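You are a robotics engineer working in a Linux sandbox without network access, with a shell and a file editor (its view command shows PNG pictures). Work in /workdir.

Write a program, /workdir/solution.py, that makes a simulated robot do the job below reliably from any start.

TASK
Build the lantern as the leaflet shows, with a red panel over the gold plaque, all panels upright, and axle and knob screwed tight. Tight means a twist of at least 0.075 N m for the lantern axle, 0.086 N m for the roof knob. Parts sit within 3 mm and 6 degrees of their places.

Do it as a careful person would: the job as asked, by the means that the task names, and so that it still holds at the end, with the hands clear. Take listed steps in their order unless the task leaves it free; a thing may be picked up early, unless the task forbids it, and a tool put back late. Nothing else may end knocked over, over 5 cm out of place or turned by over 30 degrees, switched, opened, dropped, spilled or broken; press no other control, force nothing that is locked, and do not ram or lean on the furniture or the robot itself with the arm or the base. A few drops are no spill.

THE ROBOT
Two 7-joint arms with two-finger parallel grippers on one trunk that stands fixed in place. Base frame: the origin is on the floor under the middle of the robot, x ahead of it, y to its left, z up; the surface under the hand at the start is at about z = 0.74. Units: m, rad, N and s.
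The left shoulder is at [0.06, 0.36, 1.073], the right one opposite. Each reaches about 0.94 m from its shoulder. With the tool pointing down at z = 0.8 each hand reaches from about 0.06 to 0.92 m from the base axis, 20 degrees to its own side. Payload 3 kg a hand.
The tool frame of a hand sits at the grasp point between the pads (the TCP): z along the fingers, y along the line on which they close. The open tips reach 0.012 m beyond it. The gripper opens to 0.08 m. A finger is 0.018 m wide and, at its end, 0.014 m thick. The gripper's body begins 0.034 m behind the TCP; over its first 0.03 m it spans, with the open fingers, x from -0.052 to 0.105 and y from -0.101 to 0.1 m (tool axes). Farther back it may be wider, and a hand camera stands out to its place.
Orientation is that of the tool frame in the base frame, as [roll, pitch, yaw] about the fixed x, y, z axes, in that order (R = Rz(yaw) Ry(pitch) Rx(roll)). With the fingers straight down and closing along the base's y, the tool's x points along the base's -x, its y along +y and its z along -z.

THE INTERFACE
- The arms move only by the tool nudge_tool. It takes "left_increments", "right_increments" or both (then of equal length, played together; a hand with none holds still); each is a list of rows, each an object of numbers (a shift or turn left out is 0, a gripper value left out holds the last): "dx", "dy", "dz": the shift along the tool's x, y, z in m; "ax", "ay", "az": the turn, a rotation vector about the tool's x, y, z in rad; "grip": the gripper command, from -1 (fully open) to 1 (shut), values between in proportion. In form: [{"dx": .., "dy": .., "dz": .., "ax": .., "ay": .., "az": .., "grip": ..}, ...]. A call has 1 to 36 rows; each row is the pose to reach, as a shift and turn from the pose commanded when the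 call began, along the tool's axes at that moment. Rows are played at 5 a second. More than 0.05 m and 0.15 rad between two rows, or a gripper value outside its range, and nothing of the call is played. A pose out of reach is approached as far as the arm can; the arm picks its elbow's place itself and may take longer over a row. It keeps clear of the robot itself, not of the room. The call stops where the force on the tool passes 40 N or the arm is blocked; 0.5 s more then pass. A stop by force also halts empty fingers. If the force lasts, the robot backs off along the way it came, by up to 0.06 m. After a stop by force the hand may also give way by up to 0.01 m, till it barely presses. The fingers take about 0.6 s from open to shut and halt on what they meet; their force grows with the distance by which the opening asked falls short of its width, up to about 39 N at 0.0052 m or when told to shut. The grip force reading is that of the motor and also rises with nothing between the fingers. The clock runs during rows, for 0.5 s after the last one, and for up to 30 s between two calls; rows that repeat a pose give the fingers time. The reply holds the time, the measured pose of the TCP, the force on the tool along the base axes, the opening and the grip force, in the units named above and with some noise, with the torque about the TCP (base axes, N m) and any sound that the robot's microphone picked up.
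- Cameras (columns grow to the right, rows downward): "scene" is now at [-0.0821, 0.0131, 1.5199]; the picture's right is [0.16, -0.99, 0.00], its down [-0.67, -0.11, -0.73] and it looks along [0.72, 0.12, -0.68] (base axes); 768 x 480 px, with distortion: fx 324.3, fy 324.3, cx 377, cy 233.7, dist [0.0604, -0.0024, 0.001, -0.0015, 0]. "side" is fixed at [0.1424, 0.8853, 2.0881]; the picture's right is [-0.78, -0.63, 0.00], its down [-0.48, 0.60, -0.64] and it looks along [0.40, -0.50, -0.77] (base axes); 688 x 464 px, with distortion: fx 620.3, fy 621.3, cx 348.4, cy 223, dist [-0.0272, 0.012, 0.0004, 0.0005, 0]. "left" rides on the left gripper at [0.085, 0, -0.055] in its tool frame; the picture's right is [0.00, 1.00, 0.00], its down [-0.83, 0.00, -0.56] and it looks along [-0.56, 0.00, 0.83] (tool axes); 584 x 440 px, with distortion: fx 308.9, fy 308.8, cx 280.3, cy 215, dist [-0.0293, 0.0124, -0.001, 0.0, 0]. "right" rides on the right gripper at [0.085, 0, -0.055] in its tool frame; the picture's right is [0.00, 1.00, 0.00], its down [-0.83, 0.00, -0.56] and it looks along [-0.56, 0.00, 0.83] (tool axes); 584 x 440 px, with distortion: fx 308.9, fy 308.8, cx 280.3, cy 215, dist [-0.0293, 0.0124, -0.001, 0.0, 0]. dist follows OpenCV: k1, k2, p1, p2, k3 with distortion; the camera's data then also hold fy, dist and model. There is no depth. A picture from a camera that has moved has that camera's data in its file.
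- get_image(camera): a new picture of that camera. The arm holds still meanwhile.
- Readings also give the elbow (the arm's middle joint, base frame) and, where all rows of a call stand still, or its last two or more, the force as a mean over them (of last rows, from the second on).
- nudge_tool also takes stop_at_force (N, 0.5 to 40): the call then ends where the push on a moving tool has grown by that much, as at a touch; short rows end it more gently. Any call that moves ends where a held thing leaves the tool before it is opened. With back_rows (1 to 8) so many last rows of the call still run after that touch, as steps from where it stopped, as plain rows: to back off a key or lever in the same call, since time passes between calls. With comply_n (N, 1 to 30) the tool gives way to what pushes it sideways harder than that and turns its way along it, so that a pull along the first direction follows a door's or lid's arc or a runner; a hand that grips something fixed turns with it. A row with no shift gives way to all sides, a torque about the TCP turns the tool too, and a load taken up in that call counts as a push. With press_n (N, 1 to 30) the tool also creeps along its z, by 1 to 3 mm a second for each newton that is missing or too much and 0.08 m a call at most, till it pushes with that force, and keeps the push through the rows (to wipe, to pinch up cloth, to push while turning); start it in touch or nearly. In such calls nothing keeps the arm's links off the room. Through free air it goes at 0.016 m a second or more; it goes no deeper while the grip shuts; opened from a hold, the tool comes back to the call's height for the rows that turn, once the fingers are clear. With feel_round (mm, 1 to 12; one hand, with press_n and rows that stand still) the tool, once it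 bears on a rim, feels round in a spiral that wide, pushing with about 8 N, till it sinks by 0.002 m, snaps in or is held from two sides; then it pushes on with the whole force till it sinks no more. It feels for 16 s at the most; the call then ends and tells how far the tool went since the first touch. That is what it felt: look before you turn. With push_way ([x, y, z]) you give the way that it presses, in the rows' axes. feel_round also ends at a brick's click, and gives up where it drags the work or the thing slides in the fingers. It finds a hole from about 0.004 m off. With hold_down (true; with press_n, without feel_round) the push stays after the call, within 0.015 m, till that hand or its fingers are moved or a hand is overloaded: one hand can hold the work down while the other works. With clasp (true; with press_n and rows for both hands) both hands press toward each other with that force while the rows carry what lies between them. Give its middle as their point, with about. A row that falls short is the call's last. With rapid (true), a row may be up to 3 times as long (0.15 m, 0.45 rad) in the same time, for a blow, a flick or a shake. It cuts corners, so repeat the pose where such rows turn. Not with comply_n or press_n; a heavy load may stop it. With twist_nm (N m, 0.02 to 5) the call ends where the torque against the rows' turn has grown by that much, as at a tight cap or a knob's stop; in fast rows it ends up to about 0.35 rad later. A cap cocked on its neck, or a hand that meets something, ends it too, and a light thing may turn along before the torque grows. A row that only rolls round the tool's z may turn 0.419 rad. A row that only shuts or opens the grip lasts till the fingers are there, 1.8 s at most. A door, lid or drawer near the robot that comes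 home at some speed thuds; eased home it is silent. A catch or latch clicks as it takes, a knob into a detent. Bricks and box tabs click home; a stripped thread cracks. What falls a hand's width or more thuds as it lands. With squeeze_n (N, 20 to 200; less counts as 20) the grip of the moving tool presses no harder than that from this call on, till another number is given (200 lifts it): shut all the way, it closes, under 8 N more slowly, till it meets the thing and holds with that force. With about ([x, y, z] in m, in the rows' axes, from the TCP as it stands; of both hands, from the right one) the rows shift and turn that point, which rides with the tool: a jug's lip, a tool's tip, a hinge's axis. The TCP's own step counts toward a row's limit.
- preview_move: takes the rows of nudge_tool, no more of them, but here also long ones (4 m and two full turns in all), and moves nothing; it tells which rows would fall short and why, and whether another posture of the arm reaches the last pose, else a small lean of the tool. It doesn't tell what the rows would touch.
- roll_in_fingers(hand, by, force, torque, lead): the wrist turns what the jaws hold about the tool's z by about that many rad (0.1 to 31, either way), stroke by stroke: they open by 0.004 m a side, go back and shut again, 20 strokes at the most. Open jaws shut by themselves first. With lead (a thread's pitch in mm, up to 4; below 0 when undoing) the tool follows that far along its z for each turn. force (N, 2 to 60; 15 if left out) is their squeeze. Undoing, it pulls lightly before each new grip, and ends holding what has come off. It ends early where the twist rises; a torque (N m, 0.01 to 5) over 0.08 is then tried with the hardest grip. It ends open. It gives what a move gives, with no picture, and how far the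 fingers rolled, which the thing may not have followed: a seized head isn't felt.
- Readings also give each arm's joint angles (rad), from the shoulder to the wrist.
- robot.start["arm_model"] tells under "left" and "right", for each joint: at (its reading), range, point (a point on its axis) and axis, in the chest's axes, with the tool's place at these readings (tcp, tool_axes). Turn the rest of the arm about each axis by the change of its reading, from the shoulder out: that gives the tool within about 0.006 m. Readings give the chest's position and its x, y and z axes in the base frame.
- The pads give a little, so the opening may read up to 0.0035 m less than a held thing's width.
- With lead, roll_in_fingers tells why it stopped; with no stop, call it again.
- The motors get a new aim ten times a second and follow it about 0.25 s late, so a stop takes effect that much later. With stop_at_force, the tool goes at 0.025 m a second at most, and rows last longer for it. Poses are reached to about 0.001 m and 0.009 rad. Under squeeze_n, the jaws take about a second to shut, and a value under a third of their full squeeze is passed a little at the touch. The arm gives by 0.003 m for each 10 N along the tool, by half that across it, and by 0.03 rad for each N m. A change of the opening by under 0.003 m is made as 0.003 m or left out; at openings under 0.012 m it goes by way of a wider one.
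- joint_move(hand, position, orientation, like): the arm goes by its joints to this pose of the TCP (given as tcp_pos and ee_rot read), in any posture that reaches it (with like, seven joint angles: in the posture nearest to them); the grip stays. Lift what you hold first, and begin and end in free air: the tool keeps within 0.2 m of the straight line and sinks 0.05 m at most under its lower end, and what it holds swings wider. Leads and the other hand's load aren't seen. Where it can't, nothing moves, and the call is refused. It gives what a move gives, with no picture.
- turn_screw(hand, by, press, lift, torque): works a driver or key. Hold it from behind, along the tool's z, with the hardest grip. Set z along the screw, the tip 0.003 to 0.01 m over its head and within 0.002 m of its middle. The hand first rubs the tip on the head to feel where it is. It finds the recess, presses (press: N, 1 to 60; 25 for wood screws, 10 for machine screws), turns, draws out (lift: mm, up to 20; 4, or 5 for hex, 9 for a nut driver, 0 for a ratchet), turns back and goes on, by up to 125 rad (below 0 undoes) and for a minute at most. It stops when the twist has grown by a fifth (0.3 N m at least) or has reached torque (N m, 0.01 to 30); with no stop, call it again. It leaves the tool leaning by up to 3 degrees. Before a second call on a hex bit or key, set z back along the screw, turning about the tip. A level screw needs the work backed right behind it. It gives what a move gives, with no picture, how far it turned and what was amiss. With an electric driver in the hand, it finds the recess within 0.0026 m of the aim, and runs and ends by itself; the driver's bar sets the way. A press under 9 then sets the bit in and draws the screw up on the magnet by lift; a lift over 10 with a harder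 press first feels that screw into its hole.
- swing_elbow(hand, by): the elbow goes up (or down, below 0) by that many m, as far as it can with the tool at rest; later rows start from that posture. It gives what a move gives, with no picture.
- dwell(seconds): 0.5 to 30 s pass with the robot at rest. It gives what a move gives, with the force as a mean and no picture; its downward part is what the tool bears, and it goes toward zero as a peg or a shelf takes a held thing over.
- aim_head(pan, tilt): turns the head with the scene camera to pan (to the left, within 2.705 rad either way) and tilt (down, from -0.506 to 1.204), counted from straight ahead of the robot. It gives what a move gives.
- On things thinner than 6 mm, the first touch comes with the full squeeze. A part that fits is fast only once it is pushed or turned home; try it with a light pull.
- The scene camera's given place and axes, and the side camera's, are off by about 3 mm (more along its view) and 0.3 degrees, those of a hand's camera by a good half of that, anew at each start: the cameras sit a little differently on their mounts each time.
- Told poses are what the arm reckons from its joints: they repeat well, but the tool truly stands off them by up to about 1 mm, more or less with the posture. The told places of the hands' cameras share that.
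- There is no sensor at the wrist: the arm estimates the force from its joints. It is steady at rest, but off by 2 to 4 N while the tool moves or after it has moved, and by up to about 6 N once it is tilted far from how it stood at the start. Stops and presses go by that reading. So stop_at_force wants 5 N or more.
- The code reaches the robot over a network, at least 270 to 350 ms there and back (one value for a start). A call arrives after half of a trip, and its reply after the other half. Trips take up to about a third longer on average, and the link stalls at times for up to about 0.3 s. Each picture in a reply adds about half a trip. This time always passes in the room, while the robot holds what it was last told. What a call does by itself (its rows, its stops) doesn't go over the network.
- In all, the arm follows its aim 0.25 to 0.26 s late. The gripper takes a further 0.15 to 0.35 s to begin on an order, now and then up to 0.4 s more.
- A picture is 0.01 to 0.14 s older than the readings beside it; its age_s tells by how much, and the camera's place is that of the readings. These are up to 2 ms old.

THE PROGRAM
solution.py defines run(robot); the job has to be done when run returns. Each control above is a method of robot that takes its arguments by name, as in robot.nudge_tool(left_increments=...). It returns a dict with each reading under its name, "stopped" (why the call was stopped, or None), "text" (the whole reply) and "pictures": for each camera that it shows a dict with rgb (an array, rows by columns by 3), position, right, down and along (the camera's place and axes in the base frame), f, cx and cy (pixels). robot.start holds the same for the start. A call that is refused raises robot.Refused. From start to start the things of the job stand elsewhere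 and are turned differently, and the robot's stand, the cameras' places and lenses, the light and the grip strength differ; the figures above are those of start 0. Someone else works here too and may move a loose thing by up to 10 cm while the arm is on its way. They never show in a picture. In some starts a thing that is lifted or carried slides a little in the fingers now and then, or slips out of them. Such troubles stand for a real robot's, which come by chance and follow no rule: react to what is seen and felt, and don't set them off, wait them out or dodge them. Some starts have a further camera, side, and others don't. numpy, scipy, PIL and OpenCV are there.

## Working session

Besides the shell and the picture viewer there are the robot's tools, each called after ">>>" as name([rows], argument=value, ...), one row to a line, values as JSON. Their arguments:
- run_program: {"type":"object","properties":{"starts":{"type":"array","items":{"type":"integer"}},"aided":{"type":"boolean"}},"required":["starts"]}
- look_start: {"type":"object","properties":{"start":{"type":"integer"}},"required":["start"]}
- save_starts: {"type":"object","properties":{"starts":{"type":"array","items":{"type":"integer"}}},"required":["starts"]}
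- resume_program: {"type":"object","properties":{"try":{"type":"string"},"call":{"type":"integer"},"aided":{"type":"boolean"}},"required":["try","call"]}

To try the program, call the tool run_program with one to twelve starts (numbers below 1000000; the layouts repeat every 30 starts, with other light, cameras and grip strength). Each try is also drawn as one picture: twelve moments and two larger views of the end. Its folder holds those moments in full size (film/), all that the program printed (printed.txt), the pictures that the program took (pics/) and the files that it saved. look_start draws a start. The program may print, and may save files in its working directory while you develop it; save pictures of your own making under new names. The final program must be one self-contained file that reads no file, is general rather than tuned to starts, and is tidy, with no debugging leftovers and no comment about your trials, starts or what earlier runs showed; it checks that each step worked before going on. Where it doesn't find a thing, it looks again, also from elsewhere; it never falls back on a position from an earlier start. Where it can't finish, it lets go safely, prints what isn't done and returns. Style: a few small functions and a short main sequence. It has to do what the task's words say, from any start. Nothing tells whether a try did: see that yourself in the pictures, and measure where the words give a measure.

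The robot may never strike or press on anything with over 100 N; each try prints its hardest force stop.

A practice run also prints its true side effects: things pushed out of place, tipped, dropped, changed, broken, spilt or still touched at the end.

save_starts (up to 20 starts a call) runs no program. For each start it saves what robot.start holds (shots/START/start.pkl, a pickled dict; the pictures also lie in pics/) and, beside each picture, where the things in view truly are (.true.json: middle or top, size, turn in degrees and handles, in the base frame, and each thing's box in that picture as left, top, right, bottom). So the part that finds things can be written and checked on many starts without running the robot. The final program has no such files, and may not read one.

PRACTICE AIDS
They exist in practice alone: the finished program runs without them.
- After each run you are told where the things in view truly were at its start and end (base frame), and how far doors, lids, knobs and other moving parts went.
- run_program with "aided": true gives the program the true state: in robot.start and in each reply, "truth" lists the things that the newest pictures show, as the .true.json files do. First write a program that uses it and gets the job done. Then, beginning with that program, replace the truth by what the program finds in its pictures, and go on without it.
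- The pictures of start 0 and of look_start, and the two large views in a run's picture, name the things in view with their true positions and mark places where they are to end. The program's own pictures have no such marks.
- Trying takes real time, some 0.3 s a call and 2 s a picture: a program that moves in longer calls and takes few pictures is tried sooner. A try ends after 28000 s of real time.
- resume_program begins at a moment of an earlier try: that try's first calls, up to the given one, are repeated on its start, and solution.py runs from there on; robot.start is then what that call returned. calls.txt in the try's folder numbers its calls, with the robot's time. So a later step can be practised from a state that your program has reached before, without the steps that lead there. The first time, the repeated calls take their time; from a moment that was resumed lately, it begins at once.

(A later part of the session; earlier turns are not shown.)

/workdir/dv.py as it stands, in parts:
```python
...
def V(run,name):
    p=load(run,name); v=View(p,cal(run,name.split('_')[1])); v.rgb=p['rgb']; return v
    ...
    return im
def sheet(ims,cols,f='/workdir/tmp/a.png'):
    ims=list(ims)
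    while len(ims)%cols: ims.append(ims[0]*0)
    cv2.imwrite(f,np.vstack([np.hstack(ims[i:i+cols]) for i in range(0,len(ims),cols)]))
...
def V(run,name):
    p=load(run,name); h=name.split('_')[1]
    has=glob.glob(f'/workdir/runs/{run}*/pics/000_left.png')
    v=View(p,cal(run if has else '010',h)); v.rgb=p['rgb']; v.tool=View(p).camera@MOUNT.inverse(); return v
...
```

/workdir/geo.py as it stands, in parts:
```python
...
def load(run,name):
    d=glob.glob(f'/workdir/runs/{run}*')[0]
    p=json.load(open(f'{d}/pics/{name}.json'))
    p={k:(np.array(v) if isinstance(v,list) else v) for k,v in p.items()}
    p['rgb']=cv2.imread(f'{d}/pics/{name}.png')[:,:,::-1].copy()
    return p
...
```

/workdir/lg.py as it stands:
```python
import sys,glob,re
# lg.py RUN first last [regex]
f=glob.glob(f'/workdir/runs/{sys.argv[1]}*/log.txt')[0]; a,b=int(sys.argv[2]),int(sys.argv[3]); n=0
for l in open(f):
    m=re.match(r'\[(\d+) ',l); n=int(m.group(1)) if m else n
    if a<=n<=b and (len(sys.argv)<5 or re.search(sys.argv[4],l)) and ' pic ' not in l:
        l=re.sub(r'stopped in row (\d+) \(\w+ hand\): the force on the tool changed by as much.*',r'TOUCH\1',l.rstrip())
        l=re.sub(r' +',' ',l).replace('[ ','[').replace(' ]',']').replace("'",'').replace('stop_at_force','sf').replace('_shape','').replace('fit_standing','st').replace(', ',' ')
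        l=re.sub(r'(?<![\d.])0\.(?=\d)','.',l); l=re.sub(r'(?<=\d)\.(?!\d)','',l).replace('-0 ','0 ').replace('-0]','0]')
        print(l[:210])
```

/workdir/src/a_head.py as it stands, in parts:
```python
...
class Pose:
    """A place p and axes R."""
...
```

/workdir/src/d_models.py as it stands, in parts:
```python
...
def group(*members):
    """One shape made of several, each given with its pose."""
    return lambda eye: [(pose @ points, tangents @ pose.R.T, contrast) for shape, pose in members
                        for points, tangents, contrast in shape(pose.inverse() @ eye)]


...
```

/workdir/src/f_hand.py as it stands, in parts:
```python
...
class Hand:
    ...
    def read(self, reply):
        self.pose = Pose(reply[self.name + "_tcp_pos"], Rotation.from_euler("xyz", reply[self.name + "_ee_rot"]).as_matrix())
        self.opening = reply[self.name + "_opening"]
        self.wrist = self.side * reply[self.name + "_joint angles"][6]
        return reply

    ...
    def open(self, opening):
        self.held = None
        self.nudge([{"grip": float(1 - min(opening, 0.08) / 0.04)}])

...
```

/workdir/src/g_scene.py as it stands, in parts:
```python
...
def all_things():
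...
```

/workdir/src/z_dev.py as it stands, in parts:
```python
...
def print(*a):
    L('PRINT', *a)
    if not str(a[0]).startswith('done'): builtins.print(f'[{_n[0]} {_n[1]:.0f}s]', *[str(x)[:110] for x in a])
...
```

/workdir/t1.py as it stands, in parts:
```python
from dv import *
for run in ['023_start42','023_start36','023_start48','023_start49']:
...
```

```bash
cd /workdir; python lg.py 024_start43 5 27 | cut -c1-200; echo; python lg.py 024_start55 26 48 'nudge|dwell|PRINT|plan|held'| cut -c1-200; echo;  python lg.py 024_start55 262 272 | cut -c1-200
```

```text
[5 5s] search [base] [.812 .042 .74] yaw .35 score .96
[5 5s] fit st base [.8116 .0387 .7419] d [-.4 -3.3 1.9] [0 0 -5] share .77
[5 5s] search [roof] [.876 .31 .74] yaw .09 score .92
[5 5s] fit st roof [.8802 .3117 .7401] d [4.2 1.7 .1] [0 -1 -33] share .92
[5 5s] search [block] [.56 .35 .74] yaw .00 score .75
[5 5s] fit st block [.5607 .3466 .7399] d [.7 -3.4 -.1] [0 0 24] share .71
[5 5s] search [comb] [.636 -.254 .74] yaw -1.57 score .70
[5 5s] fit st comb [.6335 -.2559 .74] d [-2.5 -1.9 0] [0 0 23] share .69
[5 5s] search [drum] [.632 .086 .74] yaw .00 score .59
[5 5s] fit st drum [.6309 .0846 .7402] d [-1.1 -1.4 .2] [0 0 0] share .49
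[5 5s] search [leaflet] [.96 -.174 .74] yaw -.09 score .85
[5 5s] search [lamp] [.676 .262 .74] yaw .00 score .92
[5 5s] fit st lamp [.6778 .2599 .7402] d [1.8 -2.1 .2] [0 0 0] share .77
[5 5s] search [knob] [.512 -.134 .74] yaw .00 score .95
[5 5s] knob [.5116 -.1346 .74] [0 0 1] share .86
[5 5s] PRINT done: finding the parts
[5 5s] plan drum left twists .19 .67 stretch .550 .576 cost .0 .2 lean .00 [.716 .438 .74] .3s
[6 12s] nudge r 12 [.4196 -.4997 1.119] F [.3 -.6 -.9] o .08 .1
[7 16s] nudge l 10 [.6317 .0838 .8588] F [-.3 .1 -.2] o .0728 .0
[8 16s] fit st drum [.63 .0854 .7402] d [-.9 .9 .2] [0 0 0] share .74
[9 20s] nudge l 2 {sf: 10} [.6298 .086 .8002] F [-.6 1.1 .0] o .0728 .0
[10 20s] fit st drum [.6303 .0853 .7403] d [.3 -.1 .2] [0 -1 0] share .85
[11 22s] nudge l 1 {squeeze_n: 20} [.6302 .0858 .8011] F [-.6 1.2 -.7] o .0555 19.0
[12 27s] nudge l 21 [.715 .4376 .8201] F [-.8 .7 -.5] o .0552 19.3
[13 27s] fit see_held drum [.7157 .4381 .7584] d [.5 .4 -.8] [0 0 0] share .57
[13 27s] fit see_held drum [.7158 .4384 .7578] d [.7 .7 -1.4] [-4 4 0] share .56
[14 29s] nudge l 2 {sf: 6} [.7147 .438 .8007] F [-1.5 .5 .4] o .0552 19.3 TOUCH2
[15 31s] nudge l 1 [.7147 .438 .8007] F [-1.5 .6 .6] o .0713 .1
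[16 32s] nudge l 2 [.7148 .4372 .8607] F [.4 -.2 -2.0] o .0713 .1
[17 36s] nudge l 13 [.4193 .5001 1.1185] F [-1.1 -.2 -.8] o .0713 .0
[18 40s] nudge r 15 [.5112 -.104 .8246] F [1.6 -2.4 -1.2] o .08 .0
[19 40s] knob [.524 -.1449 .7522] [-.73 .68 0] share .73
[19 40s] plan knob right twists -1.21 -.32 stretch .417 .639 cost 1.1 1.2 lean .54 [.588 -.47 .7425] .0s
[20 46s] nudge r 26 [.5135 -.1354 .8097] F [.9 -.8 .9] o .0431 .1
[21 46s] fit st knob [.5241 -.1457 .7523] d [.1 -.8 .1] [0 0 19] share .50
[22 50s] nudge r 2 {sf: 10} [.5149 -.1374 .7574] F [-1.0 -2.7 -1.4] o .0431 .0
[23 50s] fit st knob [.5245 -.146 .7527] d [.5 -.3 .4] [0 0 -1] share .58
[24 52s] nudge r 1 {squeeze_n: 200} [.5147 -.1376 .7574] F [-1.0 -2.6 -1.3] o .0254 24.8
[25 54s] nudge r 21 [.5146 -.1369 .8863] F [.5 -.5 .2] o .0 18.9 stopped in row 5 (right hand): the held thing left the tool; the commanded pose is now the measured one
[25 54s] PRINT trouble: the right hand stopped in row 5 (right hand): the held thing left the tool; the commanded pose is now the measured one
[26 57s] dwell r 0 {seconds: 2} [.5146 -.1367 .8864] F [.7 -.5 -.1] o .0 18.8 heard: thud thud
[27 58s] nudge r 1 [.5146 -.1367 .8864] F [.6 -.4 .1] o .0301 .0

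[26 58s] nudge l 2 {sf: 6} [.5281 .5832 .756] F [-1.9 1.3 1.7] o .0248 39.7
[27 59s] nudge l 1 [.5281 .5831 .756] F [-1.8 1.2 1.4] o .041 .1
[28 60s] nudge l 2 [.5272 .5826 .8155] F [-1.2 1.6 .2] o .041 .1
[29 63s] nudge l 12 [.5385 .5999 .8253] F [-1.3 .5 -.5] o .0799 .0
[30 63s] plan knob left twists -.08 .07 stretch .622 .373 cost 2.1 .8 lean .84 [.516 .582 .7425] .0s
[31 67s] nudge l 12 [.5256 .5853 .8086] F [-1.7 .4 .7] o .0428 .0
[33 71s] nudge l 2 {sf: 10} [.525 .5851 .7564] F [-2.7 -.7 .6] o .0428 .0
[35 73s] nudge l 1 {squeeze_n: 200} [.525 .5847 .7565] F [-1.4 -.8 .3] o .0245 40.1
[36 76s] nudge l 21 [.5227 .5845 .9334] F [-1.3 .5 -.4] o .0 28.2 stopped in row 8 (left hand): the held thing left the tool; the commanded pose is now the measured one heard: thud
[36 76s] PRINT trouble: the left hand stopped in row 8 (left hand): the held thing left the tool; the commanded pose is now the measured one
[37 78s] dwell r 0 {seconds: 2} [.4195 -.4986 1.1197] F [-.9 1.6 .8] o .0799 .0
[38 80s] nudge l 1 [.5225 .5841 .9336] F [-1.9 .6 -.1] o .0299 .0
[39 83s] nudge r 12 [.6596 -.1994 1.1196] F [-.7 .1 -.2] o .0799 .0
[40 86s] nudge l 11 [.6604 .28 1.1198] F [-1.6 .9 .8] o .0799 .0
[44 94s] nudge r 12 [.4189 -.4984 1.1196] F [1.8 .8 .4] o .0799 .0
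[45 98s] nudge l 13 [.6938 .5921 .8257] F [-1.2 -.1 .6] o .0799 .1
[46 98s] plan knob left twists 1.19 -.45 stretch .655 .415 cost 1.4 .9 lean .84 [.556 .598 .7425] .0s
[47 102s] nudge l 16 [.6681 .5767 .8103] F [-1.3 .2 .6] o .0428 .0

[263 618s] nudge r 14 [.7035 .0181 .9741] F [.1 1.6 .2] o .05 .1
[264 618s] fit height_over_seat panel [.702 .0247 .765] d [-1.8 5.4 2] [-1 0 15] share .42
[264 618s] fit height_over_seat panel [.701 .0245 .7673] d [-2.8 5.3 -2.7] [-1 -1 1] share .42
[264 618s] fit height_over_seat panel [.7067 .014 .7785] d [2.8 -5.2 1.5] [2 1 20] share .33
[264 618s] fit height_over_seat panel [.7026 .0248 .7866] d [-1.2 5.5 -.4] [0 -1 12] share .32
[264 618s] fit height_over_seat panel [.7004 .0244 .7949] d [-3.4 5.2 -2.1] [0 0 -10] share .31
[264 618s] PRINT done: red panel on side 5
[264 618s] plan yellow panel 0 right twists 1.46 1.09 stretch .365 .528 cost .9 1.8 lean .00 [.5576 -.0022 .8095] .0s
[265 623s] nudge r 13 [.5107 -.3167 .9177] F [-.7 .9 .4] o .023 .1
[266 623s] fit st panel [.5091 -.3139 .7479] d [-2.1 1.7 -.1] [1 63 -1] share .54
[267 627s] nudge r 2 {sf: 10} [.5166 -.315 .8601] F [.3 -.2 .5] o .023 .1
[268 627s] fit st panel [.5084 -.3138 .7479] d [-.7 .2 0] [0 6 -7] share .65
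[269 629s] nudge r 1 {squeeze_n: 200} [.5166 -.3147 .8605] F [1.2 -.2 .0] o .005 40.0
[270 631s] nudge r 16 [.5155 -.3149 1.0334] F [-1.4 1.2 .5] o .0 30.8 stopped in row 5 (right hand): the held thing left the tool; the commanded pose is now the measured one
[270 631s] PRINT trouble: the right hand stopped in row 5 (right hand): the held thing left the tool; the commanded pose is now the measured one
[271 633s] dwell r 0 {seconds: 2} [.5158 -.3147 1.0333] F [-1.9 1.0 -.3] o .0 30.7
[272 635s] nudge r 1 [.5157 -.3147 1.0333] F [-2.0 1.1 -.2] o .0299 .0
```

View /workdir/runs/024_start37/film.png

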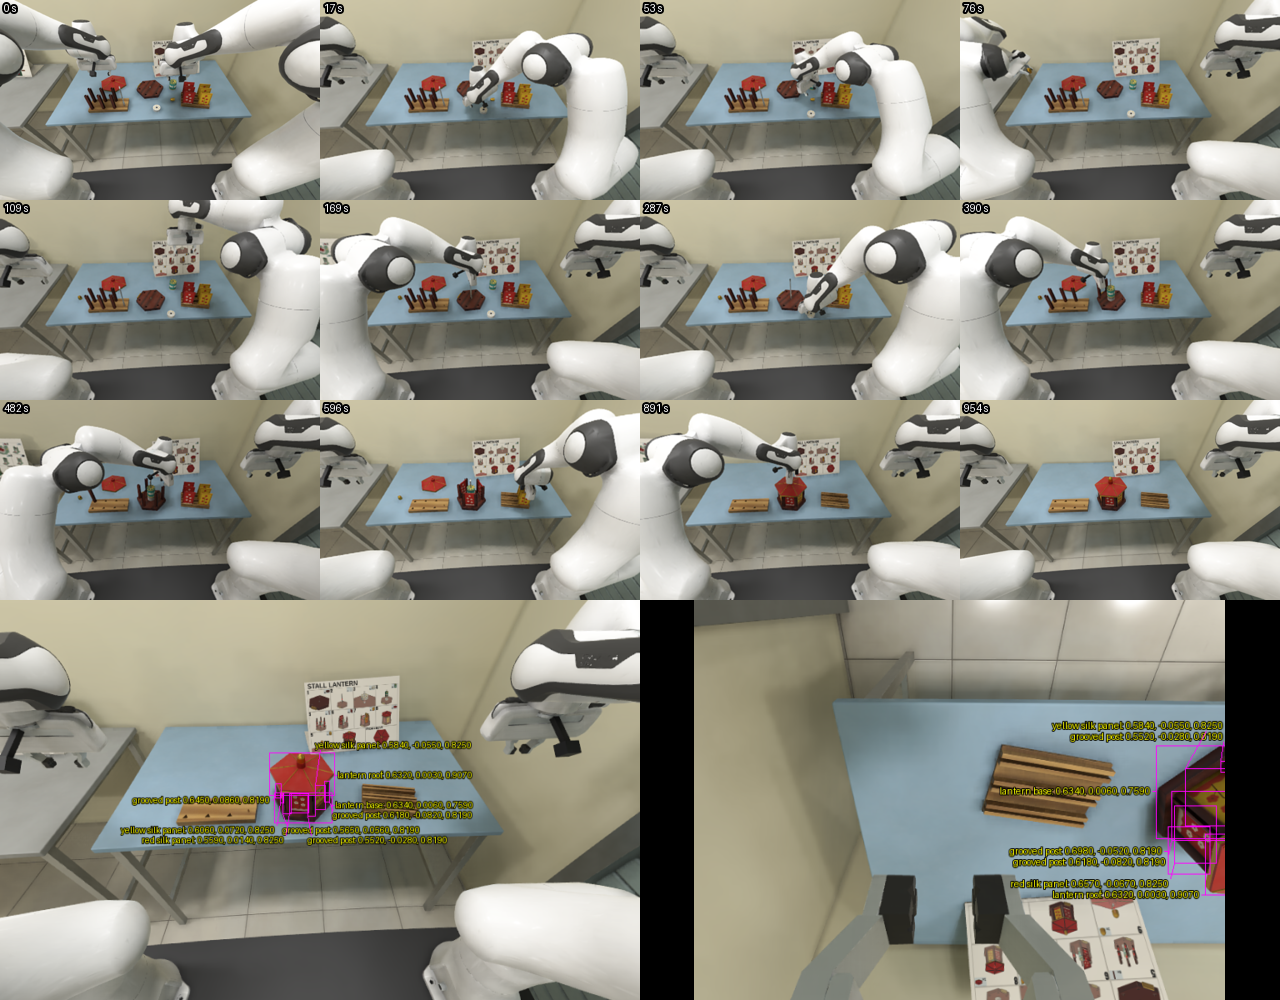

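```bash
cd /workdir && ls runs/024_start55/pics | grep png | tail -8 | tr '\n' ' '; ls runs/024_start43/pics | grep png | tr '\n' ' '; cat vw.py; python lg.py 024_start55 5 30 'knob|PRINT|plan|shut|squee' | cut -c1-170; python lg.py 024_start55 42 62 'knob|PRINT|plan|shut|squee' | cut -c1-170
```

```text
298_right.png 300_right.png 302_right.png 304_right.png 306_right.png 314_left.png 315_right.png 316_scene.png 000_left.png 000_right.png 000_scene.png 000_side.png 003_left.png 005_right.png 006_scene.png 010_left.png 013_left.png 017_left.png 025_right.png 028_right.png 030_right.png 040_left.png 041_right.png 042_scene.png 046_right.png 051_left.png 052_right.png 053_scene.png 057_right.png import sys,cv2,glob,numpy as np
# usage: vw.py run cams first n cols scale
run=sorted(glob.glob(f'runs/{sys.argv[1]}*'))[0]
fs=[f for f in sorted(glob.glob(run+'/pics/*.png'),key=lambda f:int(f.split('/')[-1].split('_')[0])) if any(c in f.split('/')[-1] for c in sys.argv[2].split(',')) and '/000_' not in f]
a,n,cols,sc=int(sys.argv[3]),int(sys.argv[4]),int(sys.argv[5]),float(sys.argv[6])
print(len(fs)); fs=fs[a:][:n]; print([f.split('/')[-1] for f in fs])
ims=[]
for f in fs:
    im=cv2.imread(f)
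    if 'left' in f or 'right' in f: im=im[::-1,::-1]
    im=cv2.resize(im,(int(584*sc),int(440*sc)),interpolation=cv2.INTER_CUBIC)
    cv2.putText(im,f.split('/')[-1][:-4],(5,20),0,0.6,(0,0,255),2); ims.append(im)
while len(ims)%cols: ims.append(ims[0]*0)
cv2.imwrite('tmp/a.png',np.vstack([np.hstack(ims[i:i+cols]) for i in range(0,len(ims),cols)]))
[5 6s] search [knob] [.496 .374 .74] yaw .00 score .93
[5 6s] knob [.4785 .3661 .7522] [.88 .48 0] share .63
[5 6s] PRINT done: finding the parts
[5 6s] plan lamp left twists -.10 .03 stretch .518 .392 cost .1 .1 lean .00 [.504 .226 .74] .1s
[11 24s] nudge l 1 {squeeze_n: 20} [.5197 -.0119 .755] F [-1.4 .8 1.7] o .0533 19.9
[18 38s] knob [.4805 .3685 .7522] [.94 .35 0] share .76
[18 38s] plan knob left twists .33 -.09 stretch .362 .444 cost .2 .1 lean .00 [.516 .578 .7522] .0s
[20 46s] fit st knob [.4821 .3697 .7522] d [1.5 1.2 0] [0 0 1] share .69
[22 49s] fit st knob [.4822 .3696 .7522] d [.1 -.1 0] [0 0 -2] share .69
[23 51s] nudge l 1 {squeeze_n: 200} [.4943 .3735 .7559] F [-.6 -.3 1.1] o .0248 40.4
[25 55s] fit see_held knob [.5167 .5782 .7711] d [.2 .1 -.2] [0 1 0] share .66
[25 55s] fit see_held knob [.5168 .5782 .771] d [.2 .2 -.2] [0 1 1] share .64
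[30 63s] knob [.5126 .5804 .7522] [.93 .36 0] share .72
[30 63s] plan knob left twists -.08 .07 stretch .622 .373 cost 2.1 .8 lean .84 [.516 .582 .7425] .0s
[43 86s] search [knob] [.664 .574 .74] yaw .00 score .92
[43 86s] knob [.6678 .5778 .74] [0 0 1] share .79
[46 98s] knob [.6669 .5647 .7522] [.04 1 0] share .76
[46 98s] plan knob left twists 1.19 -.45 stretch .655 .415 cost 1.4 .9 lean .84 [.556 .598 .7425] .0s
[48 102s] fit st knob [.6669 .5648 .7522] d [0 .1 0] [0 0 5] share .72
[50 106s] fit st knob [.6665 .5654 .7523] d [-.4 .7 .1] [0 0 -16] share .50
[52 109s] nudge l 1 {squeeze_n: 200} [.6679 .5782 .7568] F [-2.2 .4 .0] o .0245 40.0
[54 115s] fit see_held knob [.556 .599 .763] d [-.1 .1 .1] [1 0 -1] share .48
[54 115s] fit see_held knob [.5557 .599 .7629] d [-.5 .1 .1] [1 2 -1] share .49
[59 124s] knob [.555 .5988 .74] [0 0 1] share .56
```

```bash
cd /workdir && cat > m.py <<'E'
# m.py cols scale RUN:name[:x0,y0,x1,y1] ... (hand pictures are turned by 180 degrees; the crop is in the turned picture)
import sys,cv2,glob,numpy as np
cols,W=int(sys.argv[1]),int(sys.argv[2]); H=W*3//4; ims=[]; run=None
for a in sys.argv[3:]:
    p=a.split(':')
    if p[0]: run=glob.glob(f'/workdir/runs/{p[0]}*')[0]
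    f=sorted(glob.glob(f'{run}/pics/{p[1]}*.png')+glob.glob(f'{run}/{p[1]}*.png')+glob.glob(f'{run}/{p[1]}*.jpg'))[0]; im=cv2.imread(f)
    if '/pics/' in f and('left' in f or 'right' in f): im=im[::-1,::-1]
    if len(p)>2: x0,y0,x1,y1=map(int,p[2].split(',')); im=im[y0:y1,x0:x1]
    k=min(W/im.shape[1],H/im.shape[0]); im=cv2.resize((255*(im/255.)**.8).astype(np.uint8),None,fx=k,fy=k,interpolation=cv2.INTER_CUBIC if k>1 else cv2.INTER_AREA)[:H,:W]
    o=np.zeros((H,W,3),np.uint8); o[:im.shape[0],:im.shape[1]]=im; cv2.putText(o,f.split('/')[-1][:-4],(5,18),0,0.55,(0,0,255),2); ims.append(o)
while len(ims)%cols: ims.append(ims[0]*0)
cv2.imwrite('/workdir/tmp/a.png',np.vstack([np.hstack(ims[i:i+cols]) for i in range(0,len(ims),cols)]))
E
python m.py 3 500 024_start55:304 :315 :316:380,150,620,330 024_start43:028 :030 :041
```

```text
(no output)
```

View /workdir/tmp/a.png

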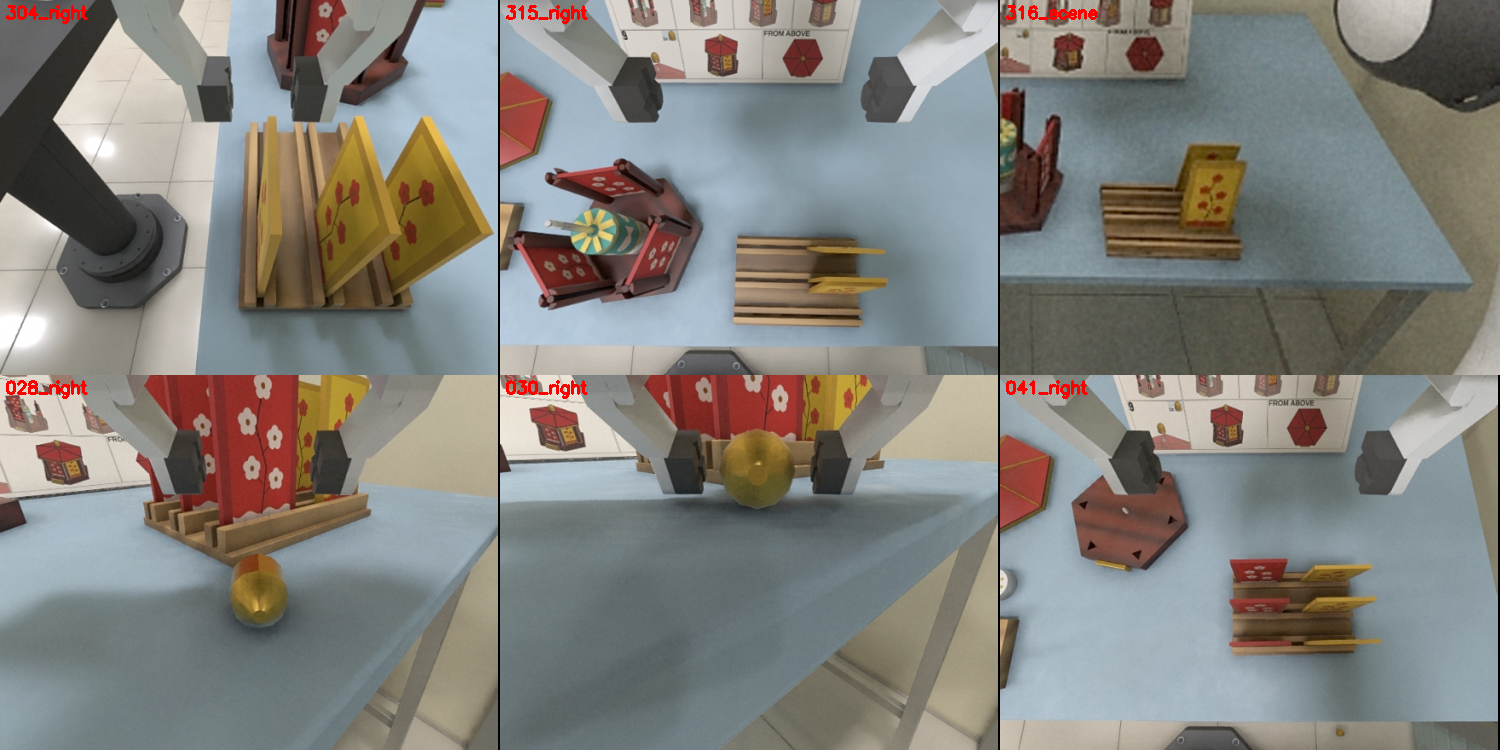

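```bash
cd /workdir && python lg.py 024_start37 60 122 | grep -v search | awk '!/height_over/ || c++%5==0' | cut -c1-150 | grep -v "fit st [rbcl]"
```

```text
[60 134s] fit see_held axle [.6297 .0023 .7902] d [0 -.3 .1] [-1 0 0] share .86
[60 134s] fit see_held axle [.6323 .0012 .7904] d [2.6 -1.4 .2] [-8 -15 -1] share .87
[60 134s] fit see_lantern base [.6306 .0052 .7401] d [.9 1.8 .1] [0 0 2] share .93
[61 136s] nudge l 1 [.6302 .0055 .9508] F [.4 -.1 -.8] o .0075 33.6
[62 138s] nudge l 1 {sf: 8} [.6309 .0048 .9439] F [.8 -1.0 1.1] o .0075 34.4 TOUCH1
[63 139s] nudge l 1 {sf: 8} [.6313 .0055 .9432] F [.4 .1 .1] o .0072 34.1 TOUCH1
[64 157s] nudge l 1 {press_n: 10 feel_round: 4} [.6307 .0051 .9324] F [-3.1 -2.8 9.0] o .0072 34.1 the left tool went since the first touch: [-.0001 -
[65 159s] nudge l 1 [.6307 .0051 .9325] F [-.2 -1.5 1.1] o .0232 .1
[66 161s] nudge l 4 [.6306 .0064 .9695] F [.7 -.9 .9] o .0502 .0
[68 165s] nudge l 14 [.6307 .005 .9744] F [1.2 -.8 .8] o .0502 .0
[69 165s] fit height_over_seat axle [.6328 .0035 .7639] d [2.2 -1.7 1.9] [0 2 0] share .79
[70 169s] nudge l 8 [.6321 .0044 .9318] F [.0 .6 .6] o .0232 .1
[71 225s] [right_joint angles right_elbow chest position chest axes head pan tilt fingers rolled strokes pictures] 15.533
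[71 225s] roll_ l 0 {by: 15.534011917807945 force: 60 torque: .2 lead: 1.5} [.6307 .004 .9294] F [.6 -.9 .7] o .0145 .1 fingers rolled: 15.533 strokes
[72 230s] nudge l 20 [.6331 .0032 .9769] F [.1 -.9 .2] o .0505 .1
[74 234s] nudge l 14 [.6322 .003 .9769] F [1.1 -.5 .4] o .0505 .1
[75 234s] fit height_over_seat axle [.6312 .0037 .7615] d [.6 -1.6 -.5] [1 1 0] share .74
[76 238s] nudge l 8 [.6317 .0033 .9297] F [.5 -.7 1.6] o .0235 .1
[77 270s] [right_joint angles right_elbow chest position chest axes head pan tilt fingers rolled strokes pictures] 6.999
[77 270s] roll_ l 0 {by: 7.0 force: 60 torque: .2 lead: 1.5} [.6315 .0037 .9296] F [-.1 -1.3 -.1] o .0145 .0 fingers rolled: 6.999 strokes: 4
[78 273s] nudge l 4 [.6313 .0039 .974] F [-.3 -.8 1.0] o .0496 .1
[80 277s] nudge l 14 [.63 .0034 .9746] F [1.8 -1.8 .9] o .0496 .2
[81 277s] fit height_over_seat axle [.6324 .0046 .7613] d [1.8 -.6 -.7] [0 3 0] share .71
[81 277s] PRINT done: axle
[81 277s] plan lamp right twists .03 .05 stretch .410 .592 cost .2 1.6 lean .00 [.6306 .0052 .909] .3s
[82 283s] nudge l 17 [.4194 .4996 1.1203] F [.5 -.7 .3] o .0496 .1
[83 287s] nudge r 14 [.4841 -.1313 .8067] F [-1.1 -1.7 .1] o .0737 .1
[85 290s] nudge r 2 {sf: 10} [.4876 -.1301 .7549] F [.5 .5 .0] o .0737 .1
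[87 293s] nudge r 1 {squeeze_n: 20} [.4874 -.1303 .7546] F [.5 .4 -.2] o .0522 20.3
[88 297s] nudge r 13 [.6309 .0048 1.0037] F [.5 -1.5 -.7] o .0522 19.7
[89 297s] fit see_held lamp [.6308 .0051 .9884] d [0 .3 0] [-2 2 0] share .85
[89 297s] fit see_held lamp [.6307 .005 .9885] d [0 .2 0] [-3 4 0] share .85
[89 297s] fit see_lantern <lambda> [.6303 .0036 .74] d [-.3 -1.6 0] [0 0 -5] share .27
[90 299s] nudge r 1 [.6299 .0031 .9694] F [-.8 -2.0 -1.0] o .0522 20.2
[91 301s] nudge r 2 {sf: 8} [.6305 .0026 .9222] F [.3 -1.5 -1.1] o .0522 20.3
[92 303s] nudge r 1 [.6305 .0024 .9224] F [.3 -1.6 -.8] o .0702 .0
[93 304s] nudge r 2 [.6296 .003 .9923] F [-1.0 -.8 -1.3] o .0702 .0
[94 304s] fit height_over_seat lamp [.6306 .0029 .765] d [.3 -.7 1] [0 0 0] share .85
[94 304s] PRINT done: lamp
[94 304s] plan drum right twists -.25 .05 stretch .645 .591 cost .1 1.6 lean .00 [.6303 .0036 .8635] .1s
[95 308s] nudge r 10 [.7678 -.1801 .8588] F [-.4 -.8 -.7] o .0731 .1
[96 308s] fit st drum [.7693 -.1784 .74] d [2.4 2.2 0] [0 1 0] share .71
[97 312s] nudge r 2 {sf: 10} [.7704 -.1778 .8005] F [-.2 -.5 -.7] o .0731 .0
[98 312s] fit st drum [.7698 -.1777 .7399] d [.5 .6 -.1] [-1 1 0] share .79
[99 314s] nudge r 1 {squeeze_n: 20} [.7696 -.1776 .8004] F [.1 .0 -1.5] o .0557 19.4
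[100 318s] nudge r 13 [.6287 .0028 1.0395] F [.2 -.7 -.2] o .0557 20.1
[101 318s] fit see_held drum [.6286 .0024 .9787] d [.1 .2 -.4] [-3 2 0] share .50
[101 318s] fit see_held drum [.6291 .0026 .9779] d [.6 .3 -1.2] [-5 5 0] share .58
[101 318s] fit see_lantern <lambda> [.6305 .0031 .74] d [.2 -.5 0] [0 0 -2] share .24
[101 318s] PRINT trouble: the lantern isnt seen where it was
[102 321s] dwell r 0 {seconds: 2} [.6288 .0026 1.0394] F [.2 -.8 -.2] o .0557 20.2
[103 324s] nudge r 8 [.661 -.2 1.1193] F [-1.2 -2.3 -2.5] o .0557 19.5
[104 328s] nudge l 10 [.6611 .2798 1.1186] F [.3 -.1 .7] o .0795 .0
[107 328s] knob [.6801 .5178 .7522] [.01 1 0] share .62
[108 335s] nudge l 10 [.4199 .4998 1.1209] F [-.4 -1.1 1.3] o .0795 .0
[109 337s] nudge r 8 [.633 .0027 1.04] F [-.2 .0 .8] o .0557 20.4
[110 337s] fit see_held drum [.6337 .0031 .9787] d [.2 .1 -.1] [0 -1 0] share .54
[110 337s] fit see_held drum [.6343 .0033 .9779] d [.8 .3 -.9] [-3 2 0] share .55
[110 337s] fit see_lantern <lambda> [.6309 .0026 .7399] d [-.8 .2 -.1] [-1 0 -2] share .90
[111 340s] nudge r 1 [.631 .002 1.0138] F [.3 -.8 -.4] o .0557 19.8
[112 341s] nudge r 1 [.6304 .0022 1.0155] F [.3 .0 .0] o .0557 19.7
[113 345s] nudge r 3 {sf: 8} [.6304 .0025 .9227] F [-.1 .6 .0] o .0554 19.5
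[114 346s] nudge r 1 [.6303 .0025 .9227] F [-.4 -.1 -.1] o .0716 .2
[115 348s] nudge r 2 [.6301 .0029 .9925] F [-1.0 -.6 -1.2] o .0716 .0
[116 348s] fit height_over_seat drum [.6305 .0015 .8034] d [-.3 -1.2 -.6] [1 0 0] share .51
[116 348s] PRINT done: drum
[116 348s] plan post 0 left twists -.33 .33 stretch .421 .639 cost .4 .2 lean .00 [.7098 .0351 .75] .0s
[117 353s] nudge r 16 [.4196 -.4998 1.1207] F [-.9 .7 .0] o .0716 .2
[118 357s] nudge l 10 [.558 .2607 .9317] F [.3 -1.9 -.7] o .0415 .0
[119 357s] fit st post [.5587 .2615 .748] d [-.4 1.5 0] [0 0 5] share .66
[120 360s] nudge l 2 {sf: 10} [.5591 .2609 .8751] F [1.0 -.3 1.0] o .0415 .1
[121 360s] fit st post [.5583 .2618 .7481] d [-.4 .3 .1] [-1 0 -3] share .66
[122 363s] nudge l 1 {squeeze_n: 200} [.5591 .2609 .8752] F [1.1 -.3 1.2] o .0235 34.2
```

```bash
cd /workdir && for r in 37 51 55; do echo == $r; python lg.py 024_start$r 0 400 'feel_round|roll_|PRINT done: (axle|drum|post 6|yellow panel on side 6|roof|knob)' | cut -c1-260 | sed 's/{press_n: 10 feel_round: 4}//;s/{by: /{/;s/force: 60 torque: .2 lead: 1.5//'; done; python - <<'E'
import json,glob,collections
c=collections.Counter()
for f in glob.glob('/workdir/shots/*/pics/*.true.json'):
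    for t in json.load(open(f))['things']: c[t['name'],t.get('tilt')]+=1
print(c)
E
```

```text
== 37
[64 157s] nudge l 1  [.6307 .0051 .9324] F [-3.1 -2.8 9.0] o .0072 34.1 the left tool went since the first touch: [-.0001 -.0002 -.0005]
[71 225s] roll_ l 0 {15.534011917807945 } [.6307 .004 .9294] F [.6 -.9 .7] o .0145 .1 fingers rolled: 15.533 strokes: 6
[77 270s] roll_ l 0 {7.0 } [.6315 .0037 .9296] F [-.1 -1.3 -.1] o .0145 .0 fingers rolled: 6.999 strokes: 4
[81 277s] PRINT done: axle
[116 348s] PRINT done: drum
[177 478s] nudge l 1  [.6216 -.0821 .8766] F [-1.7 .9 8.8] o .0235 34.0 the left tool went since the first touch: [.0006 .0 -.001]
[194 507s] PRINT done: post 6
[278 663s] PRINT done: yellow panel on side 6
[294 701s] nudge l 1  [.6327 .0048 .9456] F [.5 -1.3 1.1] o .0299 33.7 stopped in row 1 (left hand): it sank and bears again or is held from two sides; the commanded pose is now the m
[298 707s] PRINT done: roof
[317 812s] roll_ l 0 {16.0 } [.633 .003 .9541] F [.0 -1.0 1.6] o .0391 .0 fingers rolled: 16.005 strokes: 7
[323 891s] roll_ l 0 {16.0 } [.6319 .0024 .9514] F [.1 -.7 1.1] o .0391 .1 fingers rolled: 16.005 strokes: 7
[329 940s] roll_ l 0 {7.0 } [.6316 .0029 .9483] F [.4 -1.2 1.2] o .0403 .0 the twist at the wrist rose to the torque asked for fingers rolled: 6.178 strokes: 5
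[333 947s] PRINT done: knob
== 51
[58 177s] roll_ l 0 {14.713747556960863 } [.6309 -.001 .9293] F [-1.8 -.3 .4] o .0144 .0 fingers rolled: 14.713 strokes: 6
[64 221s] roll_ l 0 {7.0 } [.6313 -.0007 .928] F [-.9 -.4 .5] o .0146 .1 fingers rolled: 6.999 strokes: 4
[68 227s] PRINT done: axle
[97 284s] PRINT done: drum
[170 422s] PRINT done: post 6
== 55
[87 246s] roll_ l 0 {16.0 } [.6327 .0052 .9306] F [-1.5 .7 .8] o .0144 .0 fingers rolled: 16.005 strokes: 7
[93 302s] roll_ l 0 {9.362593300314874 } [.6315 .0057 .9307] F [-1.2 -.3 -.3] o .0144 .1 fingers rolled: 9.355 strokes: 5
[97 309s] PRINT done: axle
[133 381s] PRINT done: drum
[214 524s] PRINT done: post 6
Counter({('grooved post', 0): 720, ('red silk panel', 2): 360, ('yellow silk panel', 2): 360, ('lantern base', 0): 120, ('ring lamp', 0): 120, ('carp drum', 0): 120, ('lantern roof', 0): 120})
```

```bash
cd /workdir && python - <<'E'
import re
# picture number for a call
def picname(run,call):
    import glob
    L=[l for l in open(f'/workdir/runs/{run}/log.txt') if ' pic ' in l]; calls=[int(re.match(r'\[(\d+)',l).group(1)) for l in L]
    fs=sorted((f.split('/')[-1][:-4] for f in glob.glob(f'/workdir/runs/{run}/pics/*.png') if '/000_' not in f),key=lambda f:int(f.split('_')[0]))
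    return fs[calls.index(call)]
print([picname('024_start37',c) for c in(89,101,110)],[l[:8] for l in open('/workdir/runs/024_start51/log.txt') if ' pic ' in l][-3:])
E
cat >> dv.py <<'E'
def picname(run,call):
    run=glob.glob(f'/workdir/runs/{run}*')[0]
    calls=[int(re.match(r'\[(\d+)',l).group(1)) for l in open(f'{run}/log.txt') if ' pic ' in l]
    fs=sorted((f.split('/')[-1][:-4] for f in glob.glob(f'{run}/pics/*.png') if '/000_' not in f),key=lambda f:int(f.split('_')[0]))
    return fs[len(fs)-len(calls)+calls.index(call)]
def VC(run,call): return V(run,picname(run,call))
def state(run,call):
    f=[f for f in sorted(glob.glob(f'/workdir/runs/{run}*/state_*.pkl')) if int(f[-8:-4])<=call][-1]; st=pickle.load(open(f,'rb')); th=all_things()
    for k,(p,slot,seat) in st['things'].items(): t=th[k]; t.pose=p and Pose(*p); t.slot=slot; t.seat=seat and Pose(*seat)
    return th
E
python - <<'E'
import re
s=open('/workdir/m.py').read()
s=s.replace("    f=sorted(","    if p[1][0]=='c': p[1]=picname(run.split('/')[-1],int(p[1][1:]))\n    f=sorted(").replace("import sys,cv2,glob,numpy as np","from dv import *")
open('/workdir/m.py','w').write(s)
E
python lg.py 024_start51 170 187 'fit|nudge' | cut -c1-130;  python m.py 3 500 024_start37:c89 :c101 :c110 024_start51:c183 :c185 :c187
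```

```text
['114_right', '127_right', '137_right'] ['[183 451', '[185 455', '[187 459']
[170 422s] fit height_over_seat post [.6502 .0864 .7504] d [0 0 .4] [0 0 -1] share .50
[170 422s] fit height_over_seat post [.65 .0869 .7512] d [-.2 .5 -5.8] [-1 0 1] share .50
[170 422s] fit height_over_seat post [.6502 .0864 .765] d [0 0 1] [0 0 -3] share .34
[170 422s] fit height_over_seat post [.6502 .0866 .773] d [0 .1 -1] [0 0 -2] share .34
[170 422s] fit height_over_seat post [.6502 .0867 .7816] d [-.1 .3 -2.4] [-1 0 -1] share .31
[171 428s] nudge l 16 [.4207 .5001 1.1186] F [-1.0 -.2 .7] o .0396 .1
[172 432s] nudge r 12 [.533 -.2042 .9153] F [-2.3 .2 1.0] o .0226 .0
[173 432s] fit st panel [.5368 -.2055 .748] d [4 -1 0] [7 29 -16] share .62
[174 436s] nudge r 2 {sf: 10} [.5397 -.2055 .8606] F [-1.2 .3 .9] o .0226 .1
[175 436s] fit st panel [.5363 -.205 .7481] d [-.5 .5 .1] [1 3 -6] share .56
[176 438s] nudge r 1 {squeeze_n: 200} [.5397 -.2055 .8609] F [-1.8 .7 1.0] o .005 27.2
[177 442s] nudge r 14 [.5611 .0173 1.0218] F [-1.7 .2 -.6] o .005 27.1
[178 442s] fit see_held panel [.561 .0167 .9086] d [0 -.3 -.4] [-2 1 -3] share .54
[178 442s] fit see_held panel [.5594 .01 .9108] d [-1.5 -7 1.9] [-62 14 -4] share .62
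[178 442s] fit see_lantern <lambda> [.6329 .0015 .7399] d [-.5 -1.3 -.1] [0 1 -1] share .55
[179 444s] nudge r 1 [.5606 .0157 1.0059] F [-1.9 1.1 1.2] o .005 27.6
[180 448s] nudge r 2 {sf: 8} [.5601 .0157 .922] F [-1.5 -.6 -.9] o .005 26.7
[181 450s] nudge r 1 [.5602 .0157 .9221] F [-1.5 -.9 -.3] o .021 .1
[182 451s] nudge r 1 [.5608 .0156 .9624] F [-2.8 1.7 -.7] o .021 .0
[183 451s] fit height_over_seat panel [.5596 .0163 .7634] d [-1 .2 .4] [0 -2 4] share .48
[183 451s] fit height_over_seat panel [.5598 .0162 .7701] d [-.8 .2 .1] [0 -2 4] share .51
[183 451s] fit height_over_seat panel [.56 .0162 .7774] d [-.6 .2 .4] [0 -1 5] share .47
[183 451s] fit height_over_seat panel [.5603 .0161 .7871] d [-.3 .1 .1] [0 -1 1] share .48
[183 451s] fit height_over_seat panel [.5605 .0161 .7973] d [-.1 0 .3] [0 0 4] share .54
[184 455s] nudge r 8 [.5603 .0177 .9736] F [-1.2 .7 1.0] o .05 .1
[186 459s] nudge r 14 [.56 .0161 .9745] F [-1.8 .7 -.1] o .05 .0
[187 459s] fit height_over_seat panel [.5598 .0139 .7633] d [-.8 -2.2 .3] [1 1 1] share .45
[187 459s] fit height_over_seat panel [.5602 .0145 .7637] d [-.4 -1.5 -6.3] [1 0 -1] share .46
[187 459s] fit height_over_seat panel [.5597 .0132 .7828] d [-.9 -2.9 5.8] [2 0 9] share .53
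[187 459s] fit height_over_seat panel [.5597 .0132 .7834] d [-1 -2.9 -3.6] [1 -1 7] share .51
[187 459s] fit height_over_seat panel [.5583 .0132 .7935] d [-2.3 -2.9 -3.5] [1 0 -19] share .33
```

View /workdir/tmp/a.png

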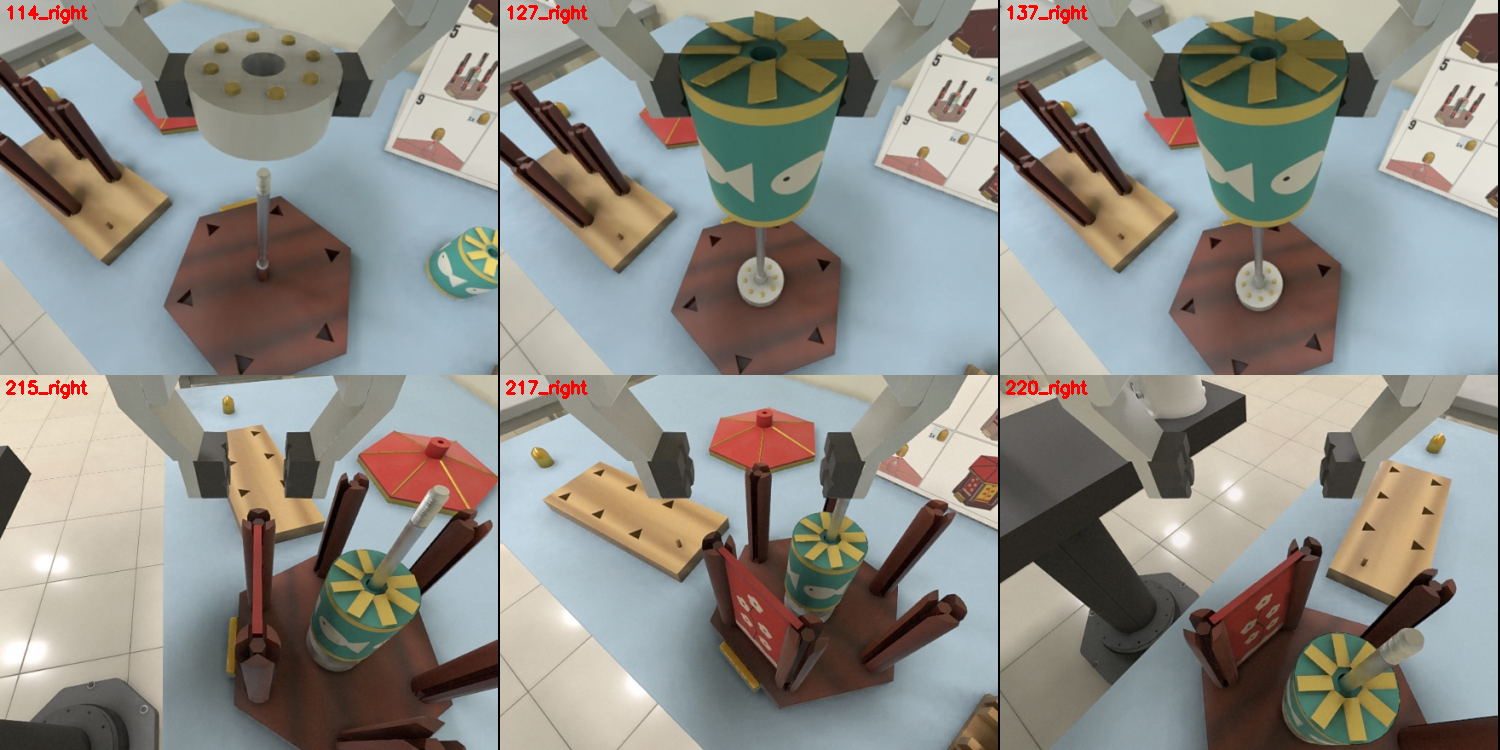

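```bash
cd /workdir && for r in 37 51 55; do echo == $r; python lg.py 024_start$r 0 400 'see_held' | sed 's/fit see_held //; s/\[[^]]*\] d //; s/share //' | paste - - | sed 's/\t\[[^]]*\] [a-z]* / | /' | cut -c1-120 | tr '\n' ';' | sed 's/;/ ;  /g' | fold -w 4000; echo; done
```

```text
== 37
[23 45s] lamp [.1 .1 .3] [-2 5 0] .87 | [0 0 .3] [-2 7 0] .87 ;  [37 78s] knob [0 -.2 .1] [0 1 1] .64 | [0 -.3 1.2] [-7 1 0] .67 ;  [60 134s] axle [0 -.3 .1] [-1 0 0] .86 | [2.6 -1.4 .2] [-8 -15 -1] .87 ;  [89 297s] lamp [0 .3 0] [-2 2 0] .85 | [0 .2 0] [-3 4 0] .85 ;  [101 318s] drum [.1 .2 -.4] [-3 2 0] .50 | [.6 .3 -1.2] [-5 5 0] .58 ;  [110 337s] drum [.2 .1 -.1] [0 -1 0] .54 | [.8 .3 -.9] [-3 2 0] .55 ;  [124 368s] post [0 -.4 .1] [-1 0 0] .82 | [-.2 -.4 .1] [-1 1 -1] .82 ;  [137 390s] post [-.3 .7 .1] [3 0 0] .53 | [-1 2.3 .3] [12 4 2] .54 ;  [149 411s] post [-.2 -.4 .2] [-1 1 1] .60 | [-1.9 -.3 .4] [-1 10 6] .62 ;  [161 432s] post [-.6 .3 .2] [1 5 -2] .63 | [-1.7 .3 .3] [1 12 -4] .64 ;  [173 456s] post [.4 .3 -.1] [2 -1 -2] .76 | [.4 .4 -.2] [4 0 -2] .77 ;  [187 499s] post [0 .3 0] [1 1 -3] .84 | [-.2 .3 -.1] [1 4 -3] .84 ;  [204 530s] panel [-.2 -.1 .3] [2 0 11] .64 | [-1.3 1 1.7] [7 4 8] .63 ;  [218 555s] panel [-.3 -.5 -.4] [-7 1 17] .57 | [-1 -7.4 -1.6] [-59 8 -3] .58 ;  [230 578s] panel [0 .2 0] [0 0 5] .54 | [-16.7 -6.7 .4] [-61 148 -8] .61 ;  [243 602s] panel [.4 -.1 -.4] [-4 0 19] .63 | [.5 -.1 -.5] [-4 0 20] .63 ;  [255 625s] panel [.3 -.6 0] [-3 -2 -10] .63 | [.4 -.7 0] [-4 -2 -10] .63 ;  [257 627s] panel [.1 -.3 .1] [-1 0 0] .64 | [.1 -.3 .1] [-2 0 0] .64 ;  [272 653s] panel [-.4 -.1 .8] [-2 2 -10] .56 | [-.3 -.3 1.2] [0 1 -11] .55 ;  [288 688s] roof [.1 -.2 -.3] [-3 -1 -2] .63 | [.1 -.2 -.3] [-3 -1 -2] .62 ;  [308 729s] knob [0 -.1 .2] [0 0 0] .50 | [1.3 -.8 0] [-16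 -36 -1] .62 ;  
== 51
[13 27s] lamp [0 -.1 -.1] [-1 0 0] .90 | [-.1 -.1 0] [-2 2 0] .90 ;  [27 59s] knob [0 0 .2] [0 0 0] .68 | [-.1 -.1 .4] [-2 3 0] .68 ;  [48 106s] axle [-.3 .1 .2] [0 1 0] .78 | [2 -1.5 .5] [-10 -14 0] .81 ;  [76 248s] lamp [.2 .2 -.1] [1 -1 0] .94 | [.2 .2 -.1] [2 -1 0] .94 ;  [90 272s] drum [.7 .3 -.4] [-1 -1 0] .70 | [.8 .4 -.5] [-1 0 0] .70 ;  [105 303s] post [-.8 .5 .3] [5 2 -9] .64 | [-1.5 .7 .4] [6 5 -5] .64 ;  [117 324s] post [-.3 .2 .1] [0 2 -2] .62 | [-1.5 .5 .1] [2 11 -3] .60 ;  [129 348s] post [.2 .3 .1] [2 0 -2] .75 | [-.1 .9 0] [8 2 -3] .73 ;  [141 372s] post [.1 .1 .1] [-1 0 -3] .82 | [.1 .1 .1] [-1 0 -3] .82 ;  [153 394s] post [.1 -.4 -.1] [-1 -1 3] .84 | [.2 -.4 -.1] [-2 -2 2] .83 ;  [165 415s] post [-.3 .4 .1] [1 -1 -3] .56 | [-.5 1 .1] [5 1 0] .54 ;  [178 442s] panel [0 -.3 -.4] [-2 1 -3] .54 | [-1.5 -7 1.9] [-62 14 -4] .62 ;  
== 55
[13 28s] lamp [-.2 .1 -.2] [1 5 0] .92 | [-.3 .1 -.1] [2 8 0] .92 ;  [25 55s] knob [.2 .1 -.2] [0 1 0] .66 | [.2 .2 -.2] [0 1 1] .64 ;  [54 115s] knob [-.1 .1 .1] [1 0 -1] .48 | [-.5 .1 .1] [1 2 -1] .49 ;  [77 165s] axle [-.5 .4 .1] [2 2 0] .75 | [-4.9 3.5 .2] [19 27 0] .74 ;  [104 325s] lamp [1.2 -.9 .2] [3 4 0] .62 | [1.2 -.9 .2] [8 10 0] .65 ;  [113 345s] lamp [1.3 -1.1 .1] [3 3 -1] .65 | [1.4 -1.2 0] [4 4 -1] .69 ;  [127 372s] drum [.7 .4 -.8] [0 2 0] .74 | [.7 .3 -.8] [0 2 0] .75 ;  [141 400s] post [-.7 -.3 .1] [-1 5 1] .54 | [-2.3 1.6 .2] [13 15 6] .52 ;  [153 422s] post [-.2 .7 .1] [3 3 3] .56 | [-1.5 2.4 .1] [16 12 0] .59 ;  [165 444s] post [-.4 0 .6] [-1 2 1] .59 | [-2.9 -.3 .6] [-4 22 -2] .60 ;  [178 467s] post [-.3 -.1 -.3] [-2 3 1] .75 | [-.5 .2 -.5] [2 6 1] .79 ;  [193 492s] post [0 .2 .1] [0 0 -1] .77 | [-.2 .1 .1] [-1 2 -2] .78 ;  [207 516s] post [-.1 -.2 -.1] [-1 1 -2] .81 | [-.4 -.3 -.2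] [-1 4 -1] .81 ;  [224 546s] panel [-.1 0 .1] [-3 4 -9] .52 | [-11.3 -8.7 .4] [-77 99 -5] .57 ;  [241 578s] panel [-.8 -.2 -.7] [-3 2 2] .61 | [1.5 .2 .2] [-3 -18 24] .60 ;  [254 602s] panel [.1 -.1 -.3] [4 0 1] .57 | [.8 -4.8 -2.8] [-41 -6 -3] .59 ;  
```

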